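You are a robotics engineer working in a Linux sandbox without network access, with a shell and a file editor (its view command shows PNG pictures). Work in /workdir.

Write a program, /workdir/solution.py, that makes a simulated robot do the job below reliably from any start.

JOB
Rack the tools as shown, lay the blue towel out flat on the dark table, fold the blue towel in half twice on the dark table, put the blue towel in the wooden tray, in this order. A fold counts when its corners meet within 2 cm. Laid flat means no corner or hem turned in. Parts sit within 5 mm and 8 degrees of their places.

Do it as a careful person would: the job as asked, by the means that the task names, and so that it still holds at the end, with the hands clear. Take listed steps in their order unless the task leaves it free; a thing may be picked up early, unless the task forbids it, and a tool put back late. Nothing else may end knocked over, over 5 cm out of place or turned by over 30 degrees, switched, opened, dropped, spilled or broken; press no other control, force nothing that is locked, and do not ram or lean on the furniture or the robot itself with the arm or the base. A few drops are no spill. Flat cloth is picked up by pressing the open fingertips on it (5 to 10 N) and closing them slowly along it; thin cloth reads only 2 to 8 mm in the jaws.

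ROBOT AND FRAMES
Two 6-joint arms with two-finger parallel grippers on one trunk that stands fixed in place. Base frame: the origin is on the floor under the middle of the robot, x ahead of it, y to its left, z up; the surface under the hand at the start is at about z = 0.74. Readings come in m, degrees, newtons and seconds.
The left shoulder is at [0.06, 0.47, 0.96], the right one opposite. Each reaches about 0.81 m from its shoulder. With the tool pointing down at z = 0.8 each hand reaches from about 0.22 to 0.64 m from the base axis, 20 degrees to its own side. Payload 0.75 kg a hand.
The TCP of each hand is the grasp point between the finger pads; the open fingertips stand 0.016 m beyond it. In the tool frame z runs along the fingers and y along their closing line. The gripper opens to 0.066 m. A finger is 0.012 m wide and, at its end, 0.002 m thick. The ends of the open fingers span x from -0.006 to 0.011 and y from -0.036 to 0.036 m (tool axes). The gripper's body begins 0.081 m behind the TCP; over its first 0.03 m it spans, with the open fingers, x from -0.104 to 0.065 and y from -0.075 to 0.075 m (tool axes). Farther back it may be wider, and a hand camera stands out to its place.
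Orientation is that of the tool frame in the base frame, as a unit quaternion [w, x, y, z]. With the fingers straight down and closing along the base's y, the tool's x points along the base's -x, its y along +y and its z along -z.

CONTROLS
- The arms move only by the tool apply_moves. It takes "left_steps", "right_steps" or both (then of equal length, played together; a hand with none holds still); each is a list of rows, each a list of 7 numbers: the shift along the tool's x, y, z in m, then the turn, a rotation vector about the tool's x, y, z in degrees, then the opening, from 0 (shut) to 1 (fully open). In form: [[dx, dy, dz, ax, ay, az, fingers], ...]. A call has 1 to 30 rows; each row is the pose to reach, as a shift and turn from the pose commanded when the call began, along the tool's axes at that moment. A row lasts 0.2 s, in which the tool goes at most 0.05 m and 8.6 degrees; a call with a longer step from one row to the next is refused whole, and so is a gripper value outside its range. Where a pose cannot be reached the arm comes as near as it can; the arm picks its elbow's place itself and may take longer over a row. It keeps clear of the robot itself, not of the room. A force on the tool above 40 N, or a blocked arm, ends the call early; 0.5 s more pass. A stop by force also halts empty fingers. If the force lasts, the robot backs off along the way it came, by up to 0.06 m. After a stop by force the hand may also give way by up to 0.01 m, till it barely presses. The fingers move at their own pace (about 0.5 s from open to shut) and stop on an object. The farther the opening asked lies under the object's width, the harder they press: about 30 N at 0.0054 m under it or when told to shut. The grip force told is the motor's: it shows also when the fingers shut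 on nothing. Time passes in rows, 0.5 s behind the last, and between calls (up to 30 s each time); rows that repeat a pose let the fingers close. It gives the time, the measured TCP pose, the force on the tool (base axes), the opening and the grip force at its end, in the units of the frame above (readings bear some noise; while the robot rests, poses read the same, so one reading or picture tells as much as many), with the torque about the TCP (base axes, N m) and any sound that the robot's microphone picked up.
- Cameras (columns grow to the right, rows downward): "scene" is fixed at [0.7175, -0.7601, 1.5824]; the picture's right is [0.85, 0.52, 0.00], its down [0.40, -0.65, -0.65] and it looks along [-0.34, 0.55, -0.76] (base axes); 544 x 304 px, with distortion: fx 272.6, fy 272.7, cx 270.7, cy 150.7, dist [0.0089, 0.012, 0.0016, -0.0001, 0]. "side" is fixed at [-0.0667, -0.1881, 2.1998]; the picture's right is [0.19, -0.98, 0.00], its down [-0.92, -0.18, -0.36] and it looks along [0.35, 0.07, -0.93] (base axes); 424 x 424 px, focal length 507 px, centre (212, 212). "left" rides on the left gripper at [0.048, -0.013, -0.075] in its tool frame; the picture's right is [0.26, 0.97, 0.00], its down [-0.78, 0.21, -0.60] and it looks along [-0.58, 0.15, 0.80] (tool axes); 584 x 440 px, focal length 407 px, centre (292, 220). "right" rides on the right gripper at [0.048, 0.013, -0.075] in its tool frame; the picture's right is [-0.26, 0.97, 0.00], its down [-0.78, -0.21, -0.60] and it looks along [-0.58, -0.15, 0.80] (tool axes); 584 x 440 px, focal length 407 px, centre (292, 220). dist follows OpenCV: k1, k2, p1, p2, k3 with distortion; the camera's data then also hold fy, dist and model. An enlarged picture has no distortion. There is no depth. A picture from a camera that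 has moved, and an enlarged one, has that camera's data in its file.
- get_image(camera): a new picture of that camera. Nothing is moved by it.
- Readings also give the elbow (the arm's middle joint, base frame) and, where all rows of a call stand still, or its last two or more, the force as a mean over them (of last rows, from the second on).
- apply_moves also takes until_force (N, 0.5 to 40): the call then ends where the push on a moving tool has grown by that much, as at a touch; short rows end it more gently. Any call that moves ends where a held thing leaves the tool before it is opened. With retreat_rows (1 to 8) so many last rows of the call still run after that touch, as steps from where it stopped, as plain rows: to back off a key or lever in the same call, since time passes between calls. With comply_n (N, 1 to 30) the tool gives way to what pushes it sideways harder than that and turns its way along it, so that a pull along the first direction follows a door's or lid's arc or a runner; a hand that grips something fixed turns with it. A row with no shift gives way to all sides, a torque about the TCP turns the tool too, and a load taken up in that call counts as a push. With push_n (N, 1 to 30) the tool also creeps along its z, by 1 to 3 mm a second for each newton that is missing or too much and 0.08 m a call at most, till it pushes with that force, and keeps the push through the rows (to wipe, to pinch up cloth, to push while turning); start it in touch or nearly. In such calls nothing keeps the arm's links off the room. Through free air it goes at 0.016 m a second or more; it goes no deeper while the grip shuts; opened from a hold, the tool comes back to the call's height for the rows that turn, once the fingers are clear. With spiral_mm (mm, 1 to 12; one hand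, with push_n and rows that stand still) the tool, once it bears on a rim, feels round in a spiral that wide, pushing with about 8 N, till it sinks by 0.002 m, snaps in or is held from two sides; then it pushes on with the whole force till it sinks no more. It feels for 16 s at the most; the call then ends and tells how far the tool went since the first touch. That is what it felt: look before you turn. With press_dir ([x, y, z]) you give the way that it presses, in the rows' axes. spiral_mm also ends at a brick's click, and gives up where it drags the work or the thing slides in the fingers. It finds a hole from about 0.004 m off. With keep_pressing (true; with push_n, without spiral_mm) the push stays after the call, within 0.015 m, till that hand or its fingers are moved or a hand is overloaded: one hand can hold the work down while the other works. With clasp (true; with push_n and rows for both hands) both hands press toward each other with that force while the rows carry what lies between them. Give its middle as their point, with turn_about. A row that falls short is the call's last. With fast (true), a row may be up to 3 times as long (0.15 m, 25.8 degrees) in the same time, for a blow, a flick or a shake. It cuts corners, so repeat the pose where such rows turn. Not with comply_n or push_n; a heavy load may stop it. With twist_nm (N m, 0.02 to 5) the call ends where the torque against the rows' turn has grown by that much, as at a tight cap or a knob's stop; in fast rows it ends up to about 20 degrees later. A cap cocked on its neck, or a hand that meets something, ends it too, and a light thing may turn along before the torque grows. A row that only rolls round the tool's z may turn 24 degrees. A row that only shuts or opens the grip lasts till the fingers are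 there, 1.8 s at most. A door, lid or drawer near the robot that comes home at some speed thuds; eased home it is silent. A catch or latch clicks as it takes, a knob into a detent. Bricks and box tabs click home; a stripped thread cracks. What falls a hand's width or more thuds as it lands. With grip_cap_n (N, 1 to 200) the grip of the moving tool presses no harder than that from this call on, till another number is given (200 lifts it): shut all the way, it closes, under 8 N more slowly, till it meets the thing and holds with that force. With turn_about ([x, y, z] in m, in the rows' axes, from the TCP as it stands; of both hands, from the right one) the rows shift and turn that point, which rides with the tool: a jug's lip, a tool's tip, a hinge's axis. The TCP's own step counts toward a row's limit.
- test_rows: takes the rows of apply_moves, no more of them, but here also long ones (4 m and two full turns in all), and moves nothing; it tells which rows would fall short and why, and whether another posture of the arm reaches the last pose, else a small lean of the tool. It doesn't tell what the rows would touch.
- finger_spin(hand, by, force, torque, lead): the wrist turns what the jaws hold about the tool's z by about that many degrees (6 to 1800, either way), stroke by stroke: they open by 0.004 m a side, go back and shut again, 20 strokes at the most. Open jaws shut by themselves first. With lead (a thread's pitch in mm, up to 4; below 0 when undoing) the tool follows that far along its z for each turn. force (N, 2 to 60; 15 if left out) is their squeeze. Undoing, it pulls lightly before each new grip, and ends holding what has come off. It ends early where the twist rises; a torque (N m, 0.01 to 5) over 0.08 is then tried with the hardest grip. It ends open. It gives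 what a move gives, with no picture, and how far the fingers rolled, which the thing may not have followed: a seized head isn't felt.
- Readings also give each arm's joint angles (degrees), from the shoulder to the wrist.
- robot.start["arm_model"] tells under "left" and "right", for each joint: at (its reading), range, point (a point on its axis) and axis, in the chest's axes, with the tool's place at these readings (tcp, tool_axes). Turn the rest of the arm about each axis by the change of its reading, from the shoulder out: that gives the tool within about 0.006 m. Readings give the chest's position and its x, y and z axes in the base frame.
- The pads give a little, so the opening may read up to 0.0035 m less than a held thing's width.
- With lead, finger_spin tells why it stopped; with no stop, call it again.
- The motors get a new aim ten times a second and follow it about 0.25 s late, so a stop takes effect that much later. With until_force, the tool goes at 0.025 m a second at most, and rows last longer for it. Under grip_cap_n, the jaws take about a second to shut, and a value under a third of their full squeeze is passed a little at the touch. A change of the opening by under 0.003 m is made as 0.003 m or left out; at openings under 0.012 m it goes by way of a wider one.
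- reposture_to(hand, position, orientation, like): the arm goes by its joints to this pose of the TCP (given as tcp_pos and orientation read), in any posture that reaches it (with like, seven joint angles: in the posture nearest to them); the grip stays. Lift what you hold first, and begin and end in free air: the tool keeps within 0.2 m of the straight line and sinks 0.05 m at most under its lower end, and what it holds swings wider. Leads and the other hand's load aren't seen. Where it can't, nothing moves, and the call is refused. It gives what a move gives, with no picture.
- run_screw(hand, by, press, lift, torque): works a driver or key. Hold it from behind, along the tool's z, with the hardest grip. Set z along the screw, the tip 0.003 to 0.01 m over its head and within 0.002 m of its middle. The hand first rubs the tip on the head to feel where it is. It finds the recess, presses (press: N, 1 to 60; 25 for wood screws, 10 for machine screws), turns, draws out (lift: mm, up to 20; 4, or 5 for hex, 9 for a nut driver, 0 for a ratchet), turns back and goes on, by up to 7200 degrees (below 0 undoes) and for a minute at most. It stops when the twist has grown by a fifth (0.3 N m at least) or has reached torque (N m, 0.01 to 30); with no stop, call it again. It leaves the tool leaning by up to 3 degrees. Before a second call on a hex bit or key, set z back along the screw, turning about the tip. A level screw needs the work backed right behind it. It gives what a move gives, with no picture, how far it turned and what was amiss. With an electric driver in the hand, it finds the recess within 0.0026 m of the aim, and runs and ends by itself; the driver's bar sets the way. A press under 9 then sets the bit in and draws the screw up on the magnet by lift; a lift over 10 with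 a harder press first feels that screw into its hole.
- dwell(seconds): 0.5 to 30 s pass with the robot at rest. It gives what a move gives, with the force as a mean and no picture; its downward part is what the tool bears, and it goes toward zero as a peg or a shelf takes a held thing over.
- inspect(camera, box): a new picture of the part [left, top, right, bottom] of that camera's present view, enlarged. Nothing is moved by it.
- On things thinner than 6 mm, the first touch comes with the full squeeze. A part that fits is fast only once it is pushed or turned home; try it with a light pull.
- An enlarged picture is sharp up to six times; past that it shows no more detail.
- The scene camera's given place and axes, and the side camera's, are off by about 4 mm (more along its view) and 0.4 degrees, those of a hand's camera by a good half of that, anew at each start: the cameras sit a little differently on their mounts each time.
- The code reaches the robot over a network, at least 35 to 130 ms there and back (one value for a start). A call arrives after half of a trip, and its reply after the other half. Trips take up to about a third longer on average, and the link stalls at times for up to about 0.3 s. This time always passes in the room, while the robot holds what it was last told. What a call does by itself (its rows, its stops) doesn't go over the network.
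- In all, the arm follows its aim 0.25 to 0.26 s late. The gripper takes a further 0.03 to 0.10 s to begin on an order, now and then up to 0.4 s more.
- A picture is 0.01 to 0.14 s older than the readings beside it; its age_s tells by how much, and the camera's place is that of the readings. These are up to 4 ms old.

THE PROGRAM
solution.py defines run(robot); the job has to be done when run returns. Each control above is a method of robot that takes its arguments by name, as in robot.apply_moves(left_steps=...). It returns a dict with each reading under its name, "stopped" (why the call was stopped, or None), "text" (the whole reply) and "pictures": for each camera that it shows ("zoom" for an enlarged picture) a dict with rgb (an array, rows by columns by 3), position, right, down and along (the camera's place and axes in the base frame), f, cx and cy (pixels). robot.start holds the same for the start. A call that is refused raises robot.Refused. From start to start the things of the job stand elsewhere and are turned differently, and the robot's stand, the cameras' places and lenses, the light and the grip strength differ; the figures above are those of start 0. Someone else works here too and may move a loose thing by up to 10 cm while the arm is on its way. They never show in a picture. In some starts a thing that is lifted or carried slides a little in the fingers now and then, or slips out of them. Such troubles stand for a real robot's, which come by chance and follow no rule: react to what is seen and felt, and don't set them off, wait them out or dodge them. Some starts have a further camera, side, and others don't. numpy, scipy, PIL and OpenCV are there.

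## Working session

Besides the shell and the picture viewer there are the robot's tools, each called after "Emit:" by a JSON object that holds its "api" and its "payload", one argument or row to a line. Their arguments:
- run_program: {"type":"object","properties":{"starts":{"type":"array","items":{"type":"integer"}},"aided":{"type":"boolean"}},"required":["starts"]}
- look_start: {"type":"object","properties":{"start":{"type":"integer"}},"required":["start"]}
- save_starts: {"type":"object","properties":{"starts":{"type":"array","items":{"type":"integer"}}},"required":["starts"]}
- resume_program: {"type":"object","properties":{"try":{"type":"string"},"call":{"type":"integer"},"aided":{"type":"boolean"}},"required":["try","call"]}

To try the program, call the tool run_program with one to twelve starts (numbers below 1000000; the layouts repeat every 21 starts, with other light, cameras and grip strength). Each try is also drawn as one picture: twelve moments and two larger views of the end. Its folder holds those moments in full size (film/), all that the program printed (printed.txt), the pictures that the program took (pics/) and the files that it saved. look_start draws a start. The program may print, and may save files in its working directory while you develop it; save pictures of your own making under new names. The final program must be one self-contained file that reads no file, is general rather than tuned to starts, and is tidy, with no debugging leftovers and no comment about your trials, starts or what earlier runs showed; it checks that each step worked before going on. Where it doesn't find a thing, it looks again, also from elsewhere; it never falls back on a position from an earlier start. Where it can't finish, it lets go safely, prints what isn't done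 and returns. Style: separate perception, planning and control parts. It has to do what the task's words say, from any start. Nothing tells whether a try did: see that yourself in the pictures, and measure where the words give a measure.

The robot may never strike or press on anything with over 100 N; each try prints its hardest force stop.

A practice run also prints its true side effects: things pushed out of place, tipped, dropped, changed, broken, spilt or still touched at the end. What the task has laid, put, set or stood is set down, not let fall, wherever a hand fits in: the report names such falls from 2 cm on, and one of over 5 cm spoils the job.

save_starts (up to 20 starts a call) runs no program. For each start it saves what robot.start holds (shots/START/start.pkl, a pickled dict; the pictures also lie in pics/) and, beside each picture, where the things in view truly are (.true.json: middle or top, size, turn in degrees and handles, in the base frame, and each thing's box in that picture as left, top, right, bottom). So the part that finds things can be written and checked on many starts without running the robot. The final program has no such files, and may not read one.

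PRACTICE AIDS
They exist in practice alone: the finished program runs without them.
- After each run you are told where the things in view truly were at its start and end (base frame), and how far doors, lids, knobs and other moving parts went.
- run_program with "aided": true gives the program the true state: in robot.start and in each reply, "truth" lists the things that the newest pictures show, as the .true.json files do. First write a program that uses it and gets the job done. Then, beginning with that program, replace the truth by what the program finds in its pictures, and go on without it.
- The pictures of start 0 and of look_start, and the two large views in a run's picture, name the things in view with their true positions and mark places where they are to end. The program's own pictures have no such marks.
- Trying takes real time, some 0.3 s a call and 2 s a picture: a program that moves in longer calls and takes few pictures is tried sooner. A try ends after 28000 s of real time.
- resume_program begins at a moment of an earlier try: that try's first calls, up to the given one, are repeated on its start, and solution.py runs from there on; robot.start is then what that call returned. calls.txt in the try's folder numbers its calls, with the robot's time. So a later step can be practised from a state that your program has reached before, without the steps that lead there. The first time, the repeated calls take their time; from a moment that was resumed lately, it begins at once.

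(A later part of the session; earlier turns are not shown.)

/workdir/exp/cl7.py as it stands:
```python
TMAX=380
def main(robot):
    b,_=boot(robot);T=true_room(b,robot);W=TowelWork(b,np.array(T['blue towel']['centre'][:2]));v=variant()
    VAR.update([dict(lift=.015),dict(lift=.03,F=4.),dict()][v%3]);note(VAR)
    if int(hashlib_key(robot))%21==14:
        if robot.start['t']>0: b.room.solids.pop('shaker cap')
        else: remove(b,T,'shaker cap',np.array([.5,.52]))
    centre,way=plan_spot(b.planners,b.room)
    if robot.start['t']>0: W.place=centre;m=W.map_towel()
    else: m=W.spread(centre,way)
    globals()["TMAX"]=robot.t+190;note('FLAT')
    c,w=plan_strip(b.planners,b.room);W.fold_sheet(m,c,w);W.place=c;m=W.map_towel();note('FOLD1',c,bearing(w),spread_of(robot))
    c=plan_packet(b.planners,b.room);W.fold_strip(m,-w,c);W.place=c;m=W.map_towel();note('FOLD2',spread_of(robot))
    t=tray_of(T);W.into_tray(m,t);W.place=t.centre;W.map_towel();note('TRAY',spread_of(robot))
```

View /workdir/view/a.png

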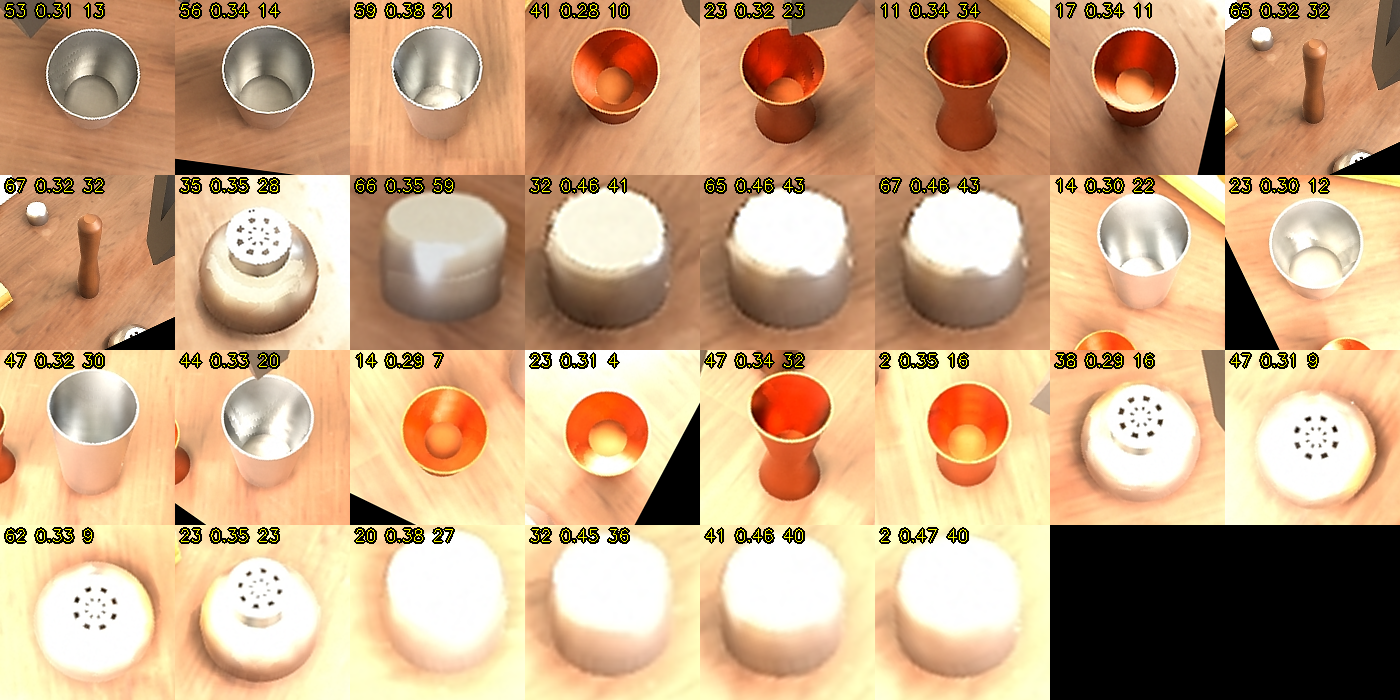

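```bash
cd /workdir && ls && wc -l src/*.py exp/dev*.py exp/cl7.py && cat src/a_geometry.py
```

```text
__pycache__
cal
exp
pics
runs
shots
solution.py
src
start0
tools
view
  280 src/a_geometry.py
  215 src/b_views.py
  211 src/e_towel_sight.py
  161 src/g_planning.py
  125 src/h_towel_plan.py
  208 src/m_control.py
   27 src/p_survey.py
  394 src/r_towel.py
   54 exp/dev.py
    8 exp/dev2.py
   45 exp/dev3.py
   14 exp/cl7.py
 1742 total
"""Rack the bar tools as the leaflet shows, then spread, fold and put away the blue towel.

Parts: geometry and kinematics, perception, planning, control, and the job itself.
Lengths are in metres, angles in degrees unless a name says otherwise, places in the base frame.
"""
from collections import namedtuple
from contextlib import suppress
from itertools import combinations, product

import cv2
import numpy as np
from scipy import ndimage
from scipy.spatial.transform import Rotation

# ======================================================================================
# Geometry and kinematics
# ======================================================================================

HANDS = ("left", "right")
OTHER = {"left": "right", "right": "left"}
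SIDE = {"left": 1.0, "right": -1.0}
TABLE_Z = 0.74
TABLE_FRONT = 0.26
UP = np.array([0.0, 0.0, 1.0])
FINGERS_DOWN = np.diag([-1.0, 1.0, -1.0])
MAX_OPENING = 0.066
TIP_LENGTH = 0.016
CAMERA_PLACE = {"left": np.array([0.0477, -0.0125, -0.075]), "right": np.array([0.0477, 0.0125, -0.075])}

FINGERTIP = np.array([0.003, 0.0, TIP_LENGTH])
PATH_POINTS = 33

# Balls (x, y, z, radius) in the tool frame; a finger's y counts outward from its pad.
FINGER_BALLS = np.array([[-0.002, 0.001, 0.013, 0.003], [0.008, 0.001, 0.013, 0.003], [-0.004, 0.003, 0.0, 0.005],
                         [0.009, 0.003, 0.0, 0.005], [-0.008, 0.006, -0.018, 0.007], [0.013, 0.006, -0.018, 0.007],
                         [-0.012, 0.010, -0.040, 0.010], [0.020, 0.010, -0.040, 0.010], [-0.010, 0.012, -0.064, 0.014],
                         [0.012, 0.012, -0.064, 0.014]])
GRIPPER_BALLS = np.array([[x, y, -0.096, 0.018] for x in (-0.012, 0.012) for y in np.linspace(-0.06, 0.06, 6)]
                         + [[0.054, y, -0.085, 0.014] for y in (-0.012, 0.012)]
                         + [[0.036, 0.0, -0.090, 0.014], [-0.080, 0.0, -0.113, 0.031], [-0.048, 0.0, -0.122, 0.022],
                            [0.0, 0.0, -0.125, 0.036], [0.0, 0.0, -0.160, 0.044], [0.0, 0.0, -0.200, 0.046]])

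Pose = namedtuple("Pose", "p R")


class Trouble(Exception):
    """A step did not work, and no way is left to put it right."""


def unit(v):
    v = np.asarray(v, float)
    return v / np.maximum(np.linalg.norm(v, axis=-1, keepdims=True), 1e-12)


def length(v):
    return np.linalg.norm(v, axis=-1)


def wrap(angle):
    return (angle + 180.0) % 360.0 - 180.0


def bearing(v):
    return np.degrees(np.arctan2(v[..., 1], v[..., 0]))


def direction(angle):
    return np.stack([np.cos(np.radians(angle)), np.sin(np.radians(angle))], -1)


def across(v):
    """The plane vector turned a quarter turn to the left."""
    return np.stack([-v[..., 1], v[..., 0]], -1)


def at_height(xy, z):
    xy = np.asarray(xy, float)[..., :2]
    return np.concatenate([xy, np.broadcast_to(z, xy.shape[:-1])[..., None]], -1)


def box_distance(places, half):
    """Distance from a rectangle round the origin with these half sizes; negative inside."""
    beyond = np.abs(places) - half
    return length(np.maximum(beyond, 0.0)) + np.minimum(beyond.max(-1), 0.0)


def square_rim(count):
    """So many points along each side of the unit square round the origin."""
    t = np.linspace(-0.5, 0.5, count)
    return np.concatenate([np.stack(pair, -1) for end in (-0.5, 0.5) for pair in ((t, 0 * t + end), (0 * t + end, t))])


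def turn(axis, angle):
    """Rotation matrices about the axis 0, 1 or 2."""
    c, s = np.cos(np.radians(angle)), np.sin(np.radians(angle))
    R = np.zeros(np.shape(angle) + (3, 3))
    i, j = (axis + 1) % 3, (axis + 2) % 3
    R[..., axis, axis] = 1.0
    R[..., i, i], R[..., j, j], R[..., j, i], R[..., i, j] = c, c, s, -s
    return R


def from_rotvec(v):
    return Rotation.from_rotvec(v, degrees=True).as_matrix()


def to_rotvec(R):
    return Rotation.from_matrix(R).as_rotvec(degrees=True)


def nearest_rotation(M):
    u, _, vt = np.linalg.svd(M)
    return u @ vt


def attitude(yaw, tilt=0.0, lean=0.0):
    """Tool axes: the camera looks along yaw; the fingers are tilted that way and leant to its left."""
    return turn(2, yaw) @ turn(0, lean) @ turn(1, -np.asarray(tilt)) @ FINGERS_DOWN


def tipped(yaw, toward, angle):
    """Tool axes: first fingers down at this yaw, then tipped by the angle so that they point toward a bearing."""
    return turn(2, toward) @ turn(1, -np.asarray(angle)) @ turn(2, yaw - toward) @ FINGERS_DOWN


def yaw_of(R):
    """The yaw that the tool would have if it were tipped back to fingers down."""
    return bearing(np.array([R[1, 1] - R[0, 0], -R[1, 0] - R[0, 1]]))


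def tool_at(place, R, point=FINGERTIP):
    """The tool pose with these axes that brings a point of the tool to the place."""
    return Pose(place - R @ point, R)


def options(*ranges):
    """All combinations of the values, as one array for each range."""
    return [grid.ravel() for grid in np.meshgrid(*ranges, indexing="ij")]


def raised(pose, height):
    return Pose(pose.p + height * UP, pose.R)


def gauss_newton(residuals, x, steps, rounds, scale=None, robust_rows=None):
    """Minimise squared residuals; the first robust_rows of them count by a Cauchy loss of that scale."""
    x = np.array(x, float)
    for _ in range(rounds):
        r = residuals(x)
        J = np.stack([(residuals(x + d) - r) / d.sum() for d in np.diag(steps)], 1)
        w = np.ones(len(r))
        if scale is not None:
            w[:robust_rows] = 1.0 / (1.0 + (r[:robust_rows] / scale) ** 2)
        x -= np.linalg.lstsq(J * np.sqrt(w)[:, None], r * np.sqrt(w), rcond=None)[0]
    return x


class ArmModel:
    """Kinematics of one arm, with the errors of its joint readings and of its camera's mount."""

    JOINTS = [0, 1, 3, 4, 5, 6]

    def __init__(self, hand, start):
        model = start["arm_model"][hand]
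        chest = np.array(start["chest position"])
        points = np.array(model["point"])[self.JOINTS] + chest
        tcp = np.array(model["tcp"]) + chest
        upper = points[2] - points[1]
        self.hand = hand
        self.shoulder = points[1]
        self.upper = length(upper)
        self.fore = length(points[4] - points[2])
        self.wrist = length(tcp - points[4])
        self.sense = np.sign(model["axis"][0][2])
        outward = upper[:2] @ direction(self.sense * model["at"][0])
        self.crook = np.degrees(np.arctan2(outward, upper[2])) - model["at"][1]
        self.limits = np.array(model["range"])[self.JOINTS]
        axes = nearest_rotation(np.array(model["tool_axes"]).T)
        camera = camera_pose(start["pictures"][hand])
        self.mount = Pose(CAMERA_PLACE[hand], axes.T @ camera.R)
        self.camera_bias = camera.p - tcp - axes @ self.mount.p
        self.errors = np.zeros(12)

    def links(self, q):
        """Elbow, wrist and tool pose at true joint angles."""
        q = np.asarray(q, float)
        heading = turn(2, self.sense * q[..., 0])
        elbow = self.shoulder + self.upper * (heading @ turn(1, q[..., 1] + self.crook))[..., 2]
        fore = heading @ turn(1, q[..., 1] + q[..., 2] - 90.0)
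        wrist = elbow + self.fore * fore[..., 0]
        R = fore @ turn(0, self.sense * q[..., 3]) @ turn(1, q[..., 4]) @ turn(0, self.sense * q[..., 5]) @ turn(1, 90.0)
        return elbow, wrist, Pose(wrist + self.wrist * R[..., 2], R)

    def forward(self, q):
        return self.links(q)[2]

    def inverse(self, pose):
        """Joint angles with the elbow up and the forearm rolled least; a pose too far off gives a straight arm."""
        w = pose.p - self.wrist * pose.R[..., 2] - self.shoulder
        heading = np.degrees(np.arctan2(w[..., 1], w[..., 0]))
        d = length(w)
        a, b = self.upper, self.fore
        at_shoulder = np.degrees(np.arccos(np.clip((a * a + d * d - b * b) / (2 * a * d), -1, 1)))
        at_elbow = np.degrees(np.arccos(np.clip((d * d - a * a - b * b) / (2 * a * b), -1, 1)))
        q2 = np.degrees(np.arctan2(length(w[..., :2]), w[..., 2])) - at_shoulder - self.crook
        q3 = at_elbow + self.crook
        M = np.swapaxes(turn(2, heading) @ turn(1, q2 + q3 - 90.0), -1, -2) @ pose.R @ turn(1, -90.0)
        way = np.where(M[..., 2, 0] > 0, -1.0, 1.0)
        q4 = np.degrees(np.arctan2(way * M[..., 1, 0], -way * M[..., 2, 0]))
        q5 = way * np.degrees(np.arccos(np.clip(M[..., 0, 0], -1, 1)))
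        q6 = np.degrees(np.arctan2(way * M[..., 0, 1], way * M[..., 0, 2]))
        return np.stack([self.sense * heading, q2, q3, self.sense * q4, q5, self.sense * q6], -1)

    def ease(self, q):
        """Degrees left to the nearest joint limit, straight elbow or far-rolled forearm."""
        read = q - self.errors[:6]
        room = np.minimum(read - self.limits[:, 0], self.limits[:, 1] - read).min(-1) - 3.0
        return np.minimum(room, np.minimum(q[..., 2] - self.crook - 18.0, 75.0 - np.abs(q[..., 3])))

    def heading(self, p):
        return bearing(np.asarray(p)[..., :2] - self.shoulder[:2])

    def true_joints(self, read, angles):
        """True joint angles for a pose as read; the coarser angle readings settle a nearly straight wrist."""
        q = np.array(angles, float)[self.JOINTS]
        fine = self.inverse(read)
        return (fine if np.abs(fine - q).max() < 2.0 else q) + self.errors[:6]

    def camera_joints(self, camera):
        """The joint readings at which the camera is said to have this pose."""
        R = camera.R @ self.mount.R.T
        return self.inverse(Pose(camera.p - self.camera_bias - R @ self.mount.p, R))

    def true_camera(self, joints, errors=None):
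        e = self.errors if errors is None else errors
        tool = self.forward(joints + e[:6])
        return Pose(tool.p + tool.R @ (self.mount.p + e[6:9]), tool.R @ from_rotvec(e[9:]) @ self.mount.R)

    def glide(self, start, end, points=None, turning=None):
        """Joint path on which the TCP goes straight, or through the points, while the wrist joints turn evenly."""
        if points is None:
            points = np.linspace(self.forward(start).p, self.forward(end).p, PATH_POINTS)
        if turning is None:
            turning = np.linspace(0.0, 1.0, len(points))
        q = start + turning[:, None] * (end - start)
        for _ in range(7):
            p = self.forward(q).p
            J = np.stack([(self.forward(q + 0.01 * step).p - p) / 0.01 for step in np.eye(6)[:3]], -1)
            pull = np.linalg.solve(J @ np.swapaxes(J, 1, 2) + 1e-8 * np.eye(3), (points - p)[..., None])
            q[:, :3] += np.clip((np.swapaxes(J, 1, 2) @ pull)[..., 0], -15.0, 15.0)
        return q

    def straight(self, start, pose):
        """Joint path on which the tool shifts and turns evenly to a pose nearby."""
        p, R = self.forward(start)
        t = np.linspace(0.0, 1.0, PATH_POINTS)[:, None]
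        return self.inverse(Pose(p + t * (pose.p - p), from_rotvec(t * to_rotvec(pose.R @ R.T)) @ R))

    def balls(self, q, opening):
        """Centres and radii of balls that cover the fingers, the gripper and the arm."""
        elbow, wrist, tool = self.links(q)
        finger = FINGER_BALLS + [0.0, opening / 2, 0.0, 0.0]
        hand = np.concatenate([finger, finger * [1.0, -1.0, 1.0, 1.0], GRIPPER_BALLS])
        t = np.linspace(0.0, 1.0, 7)[1:, None]
        centres = [tool.p[..., None, :] + hand[:, :3] @ np.swapaxes(tool.R, -1, -2),
                   wrist[..., None, :] + t * (elbow - wrist)[..., None, :]]
        return np.concatenate(centres, -2), np.append(hand[:, 3], [0.042] * len(t))

    def looking_at(self, target, yaw, pitch, distance, lean=0.0):
        """The tool pose that puts the target between the fingers in the picture, seen pitch degrees off the vertical."""
        sight = unit(np.array([0.0, 0.0, TIP_LENGTH]) - self.mount.p)
        R = attitude(yaw, pitch - np.degrees(np.arctan2(-sight[0], sight[2])), lean)
        return Pose(np.asarray(target) - R @ self.mount.p - np.asarray(distance)[..., None] * (R @ sight), R)


def camera_pose(picture):
    axes = np.array([picture["right"], picture["down"], picture["along"]], float).T
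    return Pose(np.array(picture["position"], float), nearest_rotation(axes))
```

```bash
cd /workdir && cat src/b_views.py src/g_planning.py
```

```text
# ======================================================================================
# Perception: views and calibration
# ======================================================================================

# One open finger's outline: (x, y, z) in the tool frame, y counted outward from its pad.
FINGER_SHAPE = np.array([[x, y, z] for z, xs, ys in ((0.017, (-0.007, 0.007), (0.0, 0.003)),
                                                     (-0.020, (-0.019, 0.019), (0.0, 0.013)),
                                                     (-0.050, (-0.029, 0.029), (0.0, 0.020)))
                         for x in xs for y in ys])


class Chart:
    """A level grid over the table; rows run along x and columns along y."""

    def __init__(self, low, high, step):
        self.low, self.step = np.array(low[:2], float), step
        self.shape = tuple(int(n) + 1 for n in np.round((np.array(high[:2]) - self.low) / step))

    @classmethod
    def around(cls, centre, radius, step):
        return cls(np.asarray(centre)[:2] - radius, np.asarray(centre)[:2] + radius, step)

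    def place(self, cells):
        return self.low + np.asarray(cells, float) * self.step

    def cell(self, xy):
        return (np.asarray(xy)[..., :2] - self.low) / self.step

    def places(self):
        return self.place(np.moveaxis(np.indices(self.shape), 0, -1))

    def sample(self, image, xy, outside=0.0):
        cells = np.moveaxis(self.cell(xy), -1, 0)
        return ndimage.map_coordinates(image.astype(np.float32), cells, order=1, cval=outside)


class View:
    """One picture with its camera. A hand camera's pose follows the calibration of its arm."""

    def __init__(self, picture, model=None, opening=MAX_OPENING):
        self.rgb = np.ascontiguousarray(picture["rgb"], np.uint8)
        self.K = np.array([[picture["f"], 0.0, picture["cx"] - 0.5],
                           [0.0, picture.get("fy", picture["f"]), picture["cy"] - 0.5], [0.0, 0.0, 1.0]])
        if "dist" in picture:
            self.rgb = cv2.undistort(self.rgb, self.K, np.array(picture["dist"], float))
        self.size = self.rgb.shape[1::-1]
        self.model, self.pose = model, camera_pose(picture)
        self.clear = np.ones(self.rgb.shape[:2], np.uint8)
        if model is not None:
            self.joints = model.camera_joints(self.pose)
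            self.update()
            self._hide_fingers(opening)

    def update(self):
        self.pose = self.model.true_camera(self.joints)
        self.tool = self.model.forward(self.joints + self.model.errors[:6])

    def _hide_fingers(self, opening):
        for side in (-1.0, 1.0):
            shape = (FINGER_SHAPE + [0.0, opening / 2, 0.0]) * [1.0, side, 1.0]
            self.hide(self.tool.p + shape @ self.tool.R.T, 8)

    def hide(self, points, margin=0):
        """Mark the outline of these points as blocked."""
        pixels, depth = self.project(points)
        if (depth > 0.005).sum() >= 3:
            hull = cv2.convexHull(np.clip(pixels[depth > 0.005], -5000, 5000).astype(np.int32))
            cv2.fillPoly(self.clear, [hull], 0)
            cv2.polylines(self.clear, [hull], True, 0, 2 * margin + 1)

    def hide_balls(self, centres, radii):
        pixels, depth = self.project(centres)
        for pixel, distance, radius in zip(pixels, depth, radii):
            if distance > radius and np.abs(pixel).max() < 5000:
                cv2.circle(self.clear, tuple(int(n) for n in pixel), int(self.K[0, 0] * (1.2 * radius + 0.005) / distance), 0, -1)

    def project(self, points):
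        c = (np.asarray(points) - self.pose.p) @ self.pose.R @ self.K.T
        return c[..., :2] / np.maximum(c[..., 2:], 1e-6), c[..., 2]

    def rays(self, pixels):
        """Directions in the camera's own axes, scaled to unit depth."""
        return at_height(pixels, 1.0) @ np.linalg.inv(self.K).T

    def on_level(self, pixels, z):
        d = self.rays(pixels) @ self.pose.R.T
        return self.pose.p + d * ((z - self.pose.p[2]) / d[..., 2])[..., None]

    def sample(self, image, pixels):
        """Values of a picture-sized array at these pixels; zero outside."""
        flat = np.asarray(pixels, np.float32).reshape(-1, 2)
        count = len(flat)
        grid = np.concatenate([flat, np.zeros((-count % 1024, 2), np.float32)]).reshape(-1, 1024, 2)
        values = cv2.remap(image, np.clip(grid, -9, 9999), None, cv2.INTER_LINEAR)
        return values.reshape((-1,) + image.shape[2:])[:count].reshape(np.shape(pixels)[:-1] + image.shape[2:])

    def sees(self, points):
        pixels, depth = self.project(points)
        return (self.sample(self.clear, pixels) > 0) & (depth > 0.01)

    def homography(self, chart, z):
        plane = np.array([[0.0, chart.step, chart.low[0]], [chart.step, 0.0, chart.low[1]], [0.0, 0.0, z]])
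        return self.K @ self.pose.R.T @ (plane - np.outer(self.pose.p, UP))

    def flatten(self, image, chart, z=TABLE_Z):
        """A picture-sized array as it would lie on the chart at this height."""
        return cv2.warpPerspective(image, self.homography(chart, z), chart.shape[::-1],
                                   flags=cv2.INTER_LINEAR | cv2.WARP_INVERSE_MAP)

    def steep_part(self, sine):
        """Mask of the clear pixels that look down at least this steeply."""
        rays = self.rays(np.moveaxis(np.indices(self.clear.shape)[::-1], 0, -1).astype(np.float32))
        return self.clear * (unit(rays) @ self.pose.R[2] < -sine)

    def coverage(self, chart, z=TABLE_Z, sine=0.25):
        """Which cells of the chart the view shows."""
        ahead = (at_height(chart.places(), z) - self.pose.p) @ self.pose.R[:, 2] > 0
        return (self.flatten(self.steep_part(sine) * 255, chart, z) > 250) & ahead


def masked_blur(image, mask, sigma):
    weight = mask.astype(np.float32)
    total = cv2.GaussianBlur(weight, (0, 0), sigma) + 1e-4
    if image.ndim == 3:
        weight, total = weight[..., None], total[..., None]
    return cv2.GaussianBlur(image * weight, (0, 0), sigma) / total


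def grain_map(view, chart):
    """The table's grain on the chart with even contrast, and the mask of where it is seen."""
    rgb = view.rgb.astype(np.float32)
    wood = (rgb[..., 0] > 1.08 * rgb[..., 2]).astype(np.uint8) * 255
    mask = view.coverage(chart, sine=0.45) & (view.flatten(wood, chart) > 128)
    mask = cv2.erode(mask.astype(np.uint8), np.ones((3, 3), np.uint8))
    shade = view.flatten(cv2.GaussianBlur(np.log(rgb[..., 1:].mean(2) + 10), (0, 0), 0.6), chart)
    grain = np.clip(masked_blur(shade, mask, 0.8) - masked_blur(shade, mask, 4.0), -0.08, 0.08)
    grain *= mask / np.sqrt(masked_blur(grain * grain, mask, 8.0) + 1e-5)
    return grain.astype(np.float16), mask


def match_grain(first, second, search, half=13):
    """Cells (column, row) of the same spots of grain in two maps, or None if they do not agree."""
    both = cv2.erode(first[1] & second[1], np.ones((2 * half - 5,) * 2, np.uint8))
    border = half + search + 1
    cells = np.argwhere(both[border:-border:12, border:-border:12]) * 12 + border
    pairs = []
    for r, c in cells[np.random.default_rng(0).permutation(len(cells))[:60]]:
        patch = first[0][r - half:r + half + 1, c - half:c + half + 1].astype(np.float32)
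        area = second[0][r - border + 1:r + border, c - border + 1:c + border].astype(np.float32)
        _, peak, _, (x, y) = cv2.minMaxLoc(cv2.matchTemplate(area, patch, cv2.TM_CCORR) / patch.size)
        if peak < 0.3 or not (0 < x < 2 * search and 0 < y < 2 * search):
            continue
        s = cv2.matchTemplate(area[y - 1:y + 2 * half + 2, x - 1:x + 2 * half + 2], patch, cv2.TM_CCOEFF_NORMED)
        mixed = (s[2, 2] + s[0, 0] - s[0, 2] - s[2, 0]) / 4
        curvature = np.array([[s[1, 2] - 2 * s[1, 1] + s[1, 0], mixed], [mixed, s[2, 1] - 2 * s[1, 1] + s[0, 1]]])
        if s[1, 1] < 0.5 or np.linalg.eigvalsh(curvature).max() > -0.01:
            continue
        rest = -np.linalg.solve(curvature, [(s[1, 2] - s[1, 0]) / 2, (s[2, 1] - s[0, 1]) / 2])
        if np.abs(rest).max() <= 1:
            pairs.append([(c, r), (c + x - search + rest[0], r + y - search + rest[1])])
    if len(pairs) < 9:
        return None
    pairs = np.array(pairs, float)
    _, agree = cv2.findHomography(pairs[:, 0], pairs[:, 1], cv2.RANSAC, 1.2)
    return pairs[agree[:, 0] > 0] if agree is not None and agree.sum() >= 9 else None


def calibrate(models, views):
    """Fit both arms' errors so that all hand views agree on the table's grain.

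    Returns the number of agreeing matches for each hand.
    """
    chart = Chart((0.19, -0.80), (1.05, 0.80), 0.00125)
    spread = np.tile([4.0] * 6 + [0.002] * 3 + [0.25] * 3, 2)
    of_hand = [np.array([v.model.hand == hand for v in views]) for hand in HANDS]
    joints = np.array([v.joints for v in views])
    counts = {hand: 0 for hand in HANDS}
    for search, scales in ((56, (30.0, 10.0, 3.0, 1.0)), (16, (3.0, 1.0, 0.5)), (4, (0.5, 0.4))):
        maps = [grain_map(v, chart) for v in views]
        owners, rays = [], []
        for i in range(len(views)):
            for j in range(i):
                overlap = (maps[i][1][::8, ::8] & maps[j][1][::8, ::8]).sum()
                pairs = match_grain(maps[i], maps[j], search) if overlap > 80 else None
                if pairs is not None:
                    spots = at_height(chart.place(pairs[..., ::-1]), TABLE_Z)
                    rays.append(np.stack([views[k].rays(views[k].project(spots[:, n])[0])
                                          for n, k in enumerate((i, j))], 1))
                    owners += [(i, j)] * len(pairs)
        if not owners:
            break
        owners, rays = np.array(owners), np.concatenate(rays)

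        def residuals(x):
            places, axes = np.zeros((len(views), 3)), np.zeros((len(views), 3, 3))
            for hand, mine, errors in zip(HANDS, of_hand, x.reshape(2, 12)):
                places[mine], axes[mine] = models[hand].true_camera(joints[mine], errors)
            d = np.einsum("nkij,nkj->nki", axes[owners], rays)
            depth = (TABLE_Z - places[owners, 2]) / d[..., 2]
            spots = places[owners, :2] + d[..., :2] * depth[..., None]
            misses = (spots[:, 0] - spots[:, 1]) * (views[0].K[0, 0] / depth.mean(1))[:, None]
            return np.concatenate([misses.ravel(), 2.0 * x / spread])

        x = np.concatenate([models[hand].errors for hand in HANDS])
        for scale in scales:
            x = gauss_newton(residuals, x, spread * 1e-3, 3, scale, 2 * len(owners))
        agree = length(residuals(x)[:2 * len(owners)].reshape(-1, 2)) < 1.0
        for hand, mine, errors in zip(HANDS, of_hand, x.reshape(2, 12)):
            models[hand].errors = errors
            counts[hand] = int((agree & mine[owners].all(1)).sum())
        for view in views:
            view.update()
    return counts


# ======================================================================================
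# Planning: free space, postures and routes
# ======================================================================================

class Solid:
    """An upright block with rounded edges; with no half sizes it is a cylinder."""

    def __init__(self, centre, top, half=(0.0, 0.0), yaw=0.0, radius=0.0):
        self.centre, self.top, self.half = np.array(centre[:2], float), top, np.array(half)
        self.axes, self.radius = turn(2, yaw)[:2, :2], radius

    def rim(self):
        return self.centre + (square_rim(9) * 2.0 * self.half) @ self.axes.T

    def ground_distance(self, points):
        return box_distance((points[..., :2] - self.centre) @ self.axes, self.half) - self.radius

    def distance(self, points):
        aside, above = self.ground_distance(points), points[..., 2] - self.top
        return np.hypot(np.maximum(aside, 0.0), np.maximum(above, 0.0)) + np.minimum(np.maximum(aside, above), 0.0)


class Room:
    """The things that the arms have to keep clear of, by name."""

    def __init__(self):
        self.solids = {"base plate": [Solid((0.0, 0.0), 0.835, (0.185, 0.61))]}
        self.wall_y = 0.65

    def distance(self, points, ignore=()):
        nearest = self.wall_y - points[..., 1]
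        for name, solids in self.solids.items():
            for solid in solids if name not in ignore else ():
                nearest = np.minimum(nearest, solid.distance(points))
        return nearest

    def crowding(self, centre, way, half, margin, over=TABLE_Z):
        """A cost for rectangles on the table: 1 for each thing above that height that they just touch, 0 beyond the margin."""
        cost = 0.0
        for name, solids in self.solids.items():
            for solid in solids if name != "base plate" else ():
                if solid.top > over:
                    offsets = solid.rim() - centre[:, None]
                    local = np.stack([(offsets * axis[:, None]).sum(-1) for axis in (way, across(way))], -1)
                    cost += (np.maximum(margin - box_distance(local, half).min(-1) + solid.radius, 0.0) / margin) ** 2
        return cost


Choice = namedtuple("Choice", "index posture cost")


class Planner:
    """Chooses postures and routes for one arm. Postures are true joint angles, paths are arrays of them."""

    FINGERS = 2 * len(FINGER_BALLS)

    def __init__(self, arm, other_arm, room):
        self.arm, self.model, self.other_arm, self.room = arm, arm.model, other_arm, room
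        self.load = np.zeros((0, 4))

    def clearance(self, q, opening=None, ignore=(), touch_table=False, other=None):
        """The least gap between the arm, with its load, and anything else.

        The other arm counts at its present posture, at the one given, or with other=False not at all.
        """
        centres, radii = self.model.balls(q, self.arm.grip if opening is None else opening)
        above_table = centres[..., 2] - radii - TABLE_Z
        gaps = np.minimum(self.room.distance(centres, ignore) - radii, 1.0)
        first = self.FINGERS if touch_table else 0
        gaps = np.minimum(gaps.min(-1), above_table[..., first:].min(-1))
        if len(self.load):
            tool = self.model.forward(q)
            load = tool.p[..., None, :] + self.load[:, :3] @ np.swapaxes(tool.R, -1, -2)
            gaps = np.minimum(gaps, (self.room.distance(load, ignore) - self.load[:, 3]).min(-1))
        if other is not False:
            gaps = np.minimum(gaps, self.gap_to_other(q, self.other_arm.joints if other is None else other))
        return gaps

    def gap_to_other(self, q, other):
        centres, radii = self.model.balls(q, self.arm.grip)
        theirs, their_radii = self.other_arm.model.balls(other, self.other_arm.grip)
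        squares = (centres ** 2).sum(-1)[..., None] + (theirs ** 2).sum(-1)[..., None, :] - 2.0 * centres @ np.swapaxes(theirs, -1, -2)
        return (np.sqrt(np.abs(squares)) - radii[:, None] - their_radii).min((-1, -2)) - 0.012

    def usable(self, poses):
        """Postures for the poses, and their ease; a nearly straight wrist counts as uneasy."""
        q = self.model.inverse(poses)
        return q, np.minimum(self.model.ease(q), np.abs(q[..., 4]) - 10.0)

    def ranked(self, poses, cost, gap=0.03, most=1, **how):
        """The cheapest of the poses that the arm reaches with room to spare."""
        q, ease = self.usable(poses)
        cost = cost + 0.1 * np.maximum(12.0 - ease, 0.0)
        order, free = np.array([i for i in np.argsort(cost) if ease[i] > 0], int), []
        for part in np.array_split(order, len(order) // 60 + 1):
            if len(free) < most:
                free += list(part[self.clearance(q[part], **how) >= gap])
        return [Choice(i, q[i], cost[i]) for i in free[:most]]

    def choose(self, poses, cost, gap=0.03, **how):
        return next(iter(self.ranked(poses, cost, gap, **how)), None)

    def is_smooth(self, path):
        ease = self.model.ease(path)
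        return ease.min() > min(ease[0], 0.0) - 3.0 and np.abs(np.diff(path, axis=0)).max() < 20.0

    def route(self, goal, gap=0.03, **how):
        """A path to the goal posture: straight if that is free, else over the things or round by the shoulder."""
        start = self.arm.command
        a, b = self.model.forward(start).p, self.model.forward(goal).p
        t = np.linspace(0.0, 1.0, 2 * PATH_POINTS)
        ends = np.minimum(self.clearance(np.array([start, goal]), **how), gap) - 0.004
        best = None
        for height, inward in ((0.0, 0.0), (0.95, 0.0), (1.02, 0.0), (1.10, 0.0), (1.02, 0.1), (1.10, 0.15), (1.2, 0.1)):
            up_a, up_b = (at_height(p, max(p[2], height)) for p in (a, b))
            middle = (up_a + up_b) / 2
            corners = np.array([a, up_a, middle + inward * at_height(unit((self.model.shoulder - middle)[:2]), 0.0), up_b, b])
            along = np.append(0.0, np.cumsum(length(np.diff(corners, axis=0)) + 1e-5))
            points = np.stack([np.interp(t * along[-1], along, c) for c in corners.T], -1)
            turning = np.clip((t * along[-1] - 0.6 * along[1]) / (0.4 * along[3] + 0.6 * (along[4] - along[1])), 0.0, 1.0)
            path = self.model.glide(start, goal, points, turning)
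            if not self.is_smooth(path):
                path = np.linspace(start, goal, len(t))
            needed = np.minimum(gap - 0.004, np.minimum(ends[0] + 0.25 * length(points - a), ends[1] + 0.25 * length(points - b)))
            spare = (self.clearance(path, **how) - needed).min()
            if spare >= 0:
                return path
            if best is None or spare > best[0]:
                best = spare, path
        if best is None or best[0] < -0.6 * gap:
            raise Trouble("the %s arm finds no free way" % self.arm.hand)
        return best[1]

    def viewpoint(self, target, distance, pitch=15.0, yaw=None, avoid=()):
        """A posture that shows the target about so; sights near those to avoid cost more. None if out of reach."""
        heading = self.model.heading(target)
        yaws, pitches, distances = options(heading + np.arange(-120, 121, 15), np.arange(-5, 61, 5), np.array([0.85, 1.0, 1.2]) * distance)
        poses = self.model.looking_at(target, yaws, pitches, distances)
        cost = np.abs(pitches - pitch) / 12 + np.abs(distances / distance - 1.0) * 3 + np.abs(wrap(yaws - (heading if yaw is None else yaw))) / 90
        sights = unit(poses.p + poses.R @ self.model.mount.p - target)
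        for place in avoid:
            cost += 6.0 * np.maximum(1.0 - length(sights - unit(place - target)) / 0.45, 0.0)
        found = self.choose(poses, cost, gap=0.04, opening=MAX_OPENING)
        return None if found is None else found[1]


def choose_together(planners, choices, gap=0.012):
    """One of its choices for each hand: the cheapest that keep the arms apart. None if there are none."""
    if not all(choices.values()):
        return None
    if len(choices) == 1:
        return {hand: ranking[0] for hand, ranking in choices.items()}
    pairs = sorted(product(choices["left"], choices["right"]), key=lambda pair: pair[0].cost + pair[1].cost)
    for first in range(0, len(pairs), 100):
        part = pairs[first:first + 100]
        apart = planners["left"].gap_to_other(*(np.array([choice.posture for choice in side]) for side in zip(*part))) >= gap
        if apart.any():
            return dict(zip(HANDS, part[np.argmax(apart)]))
    return None
```

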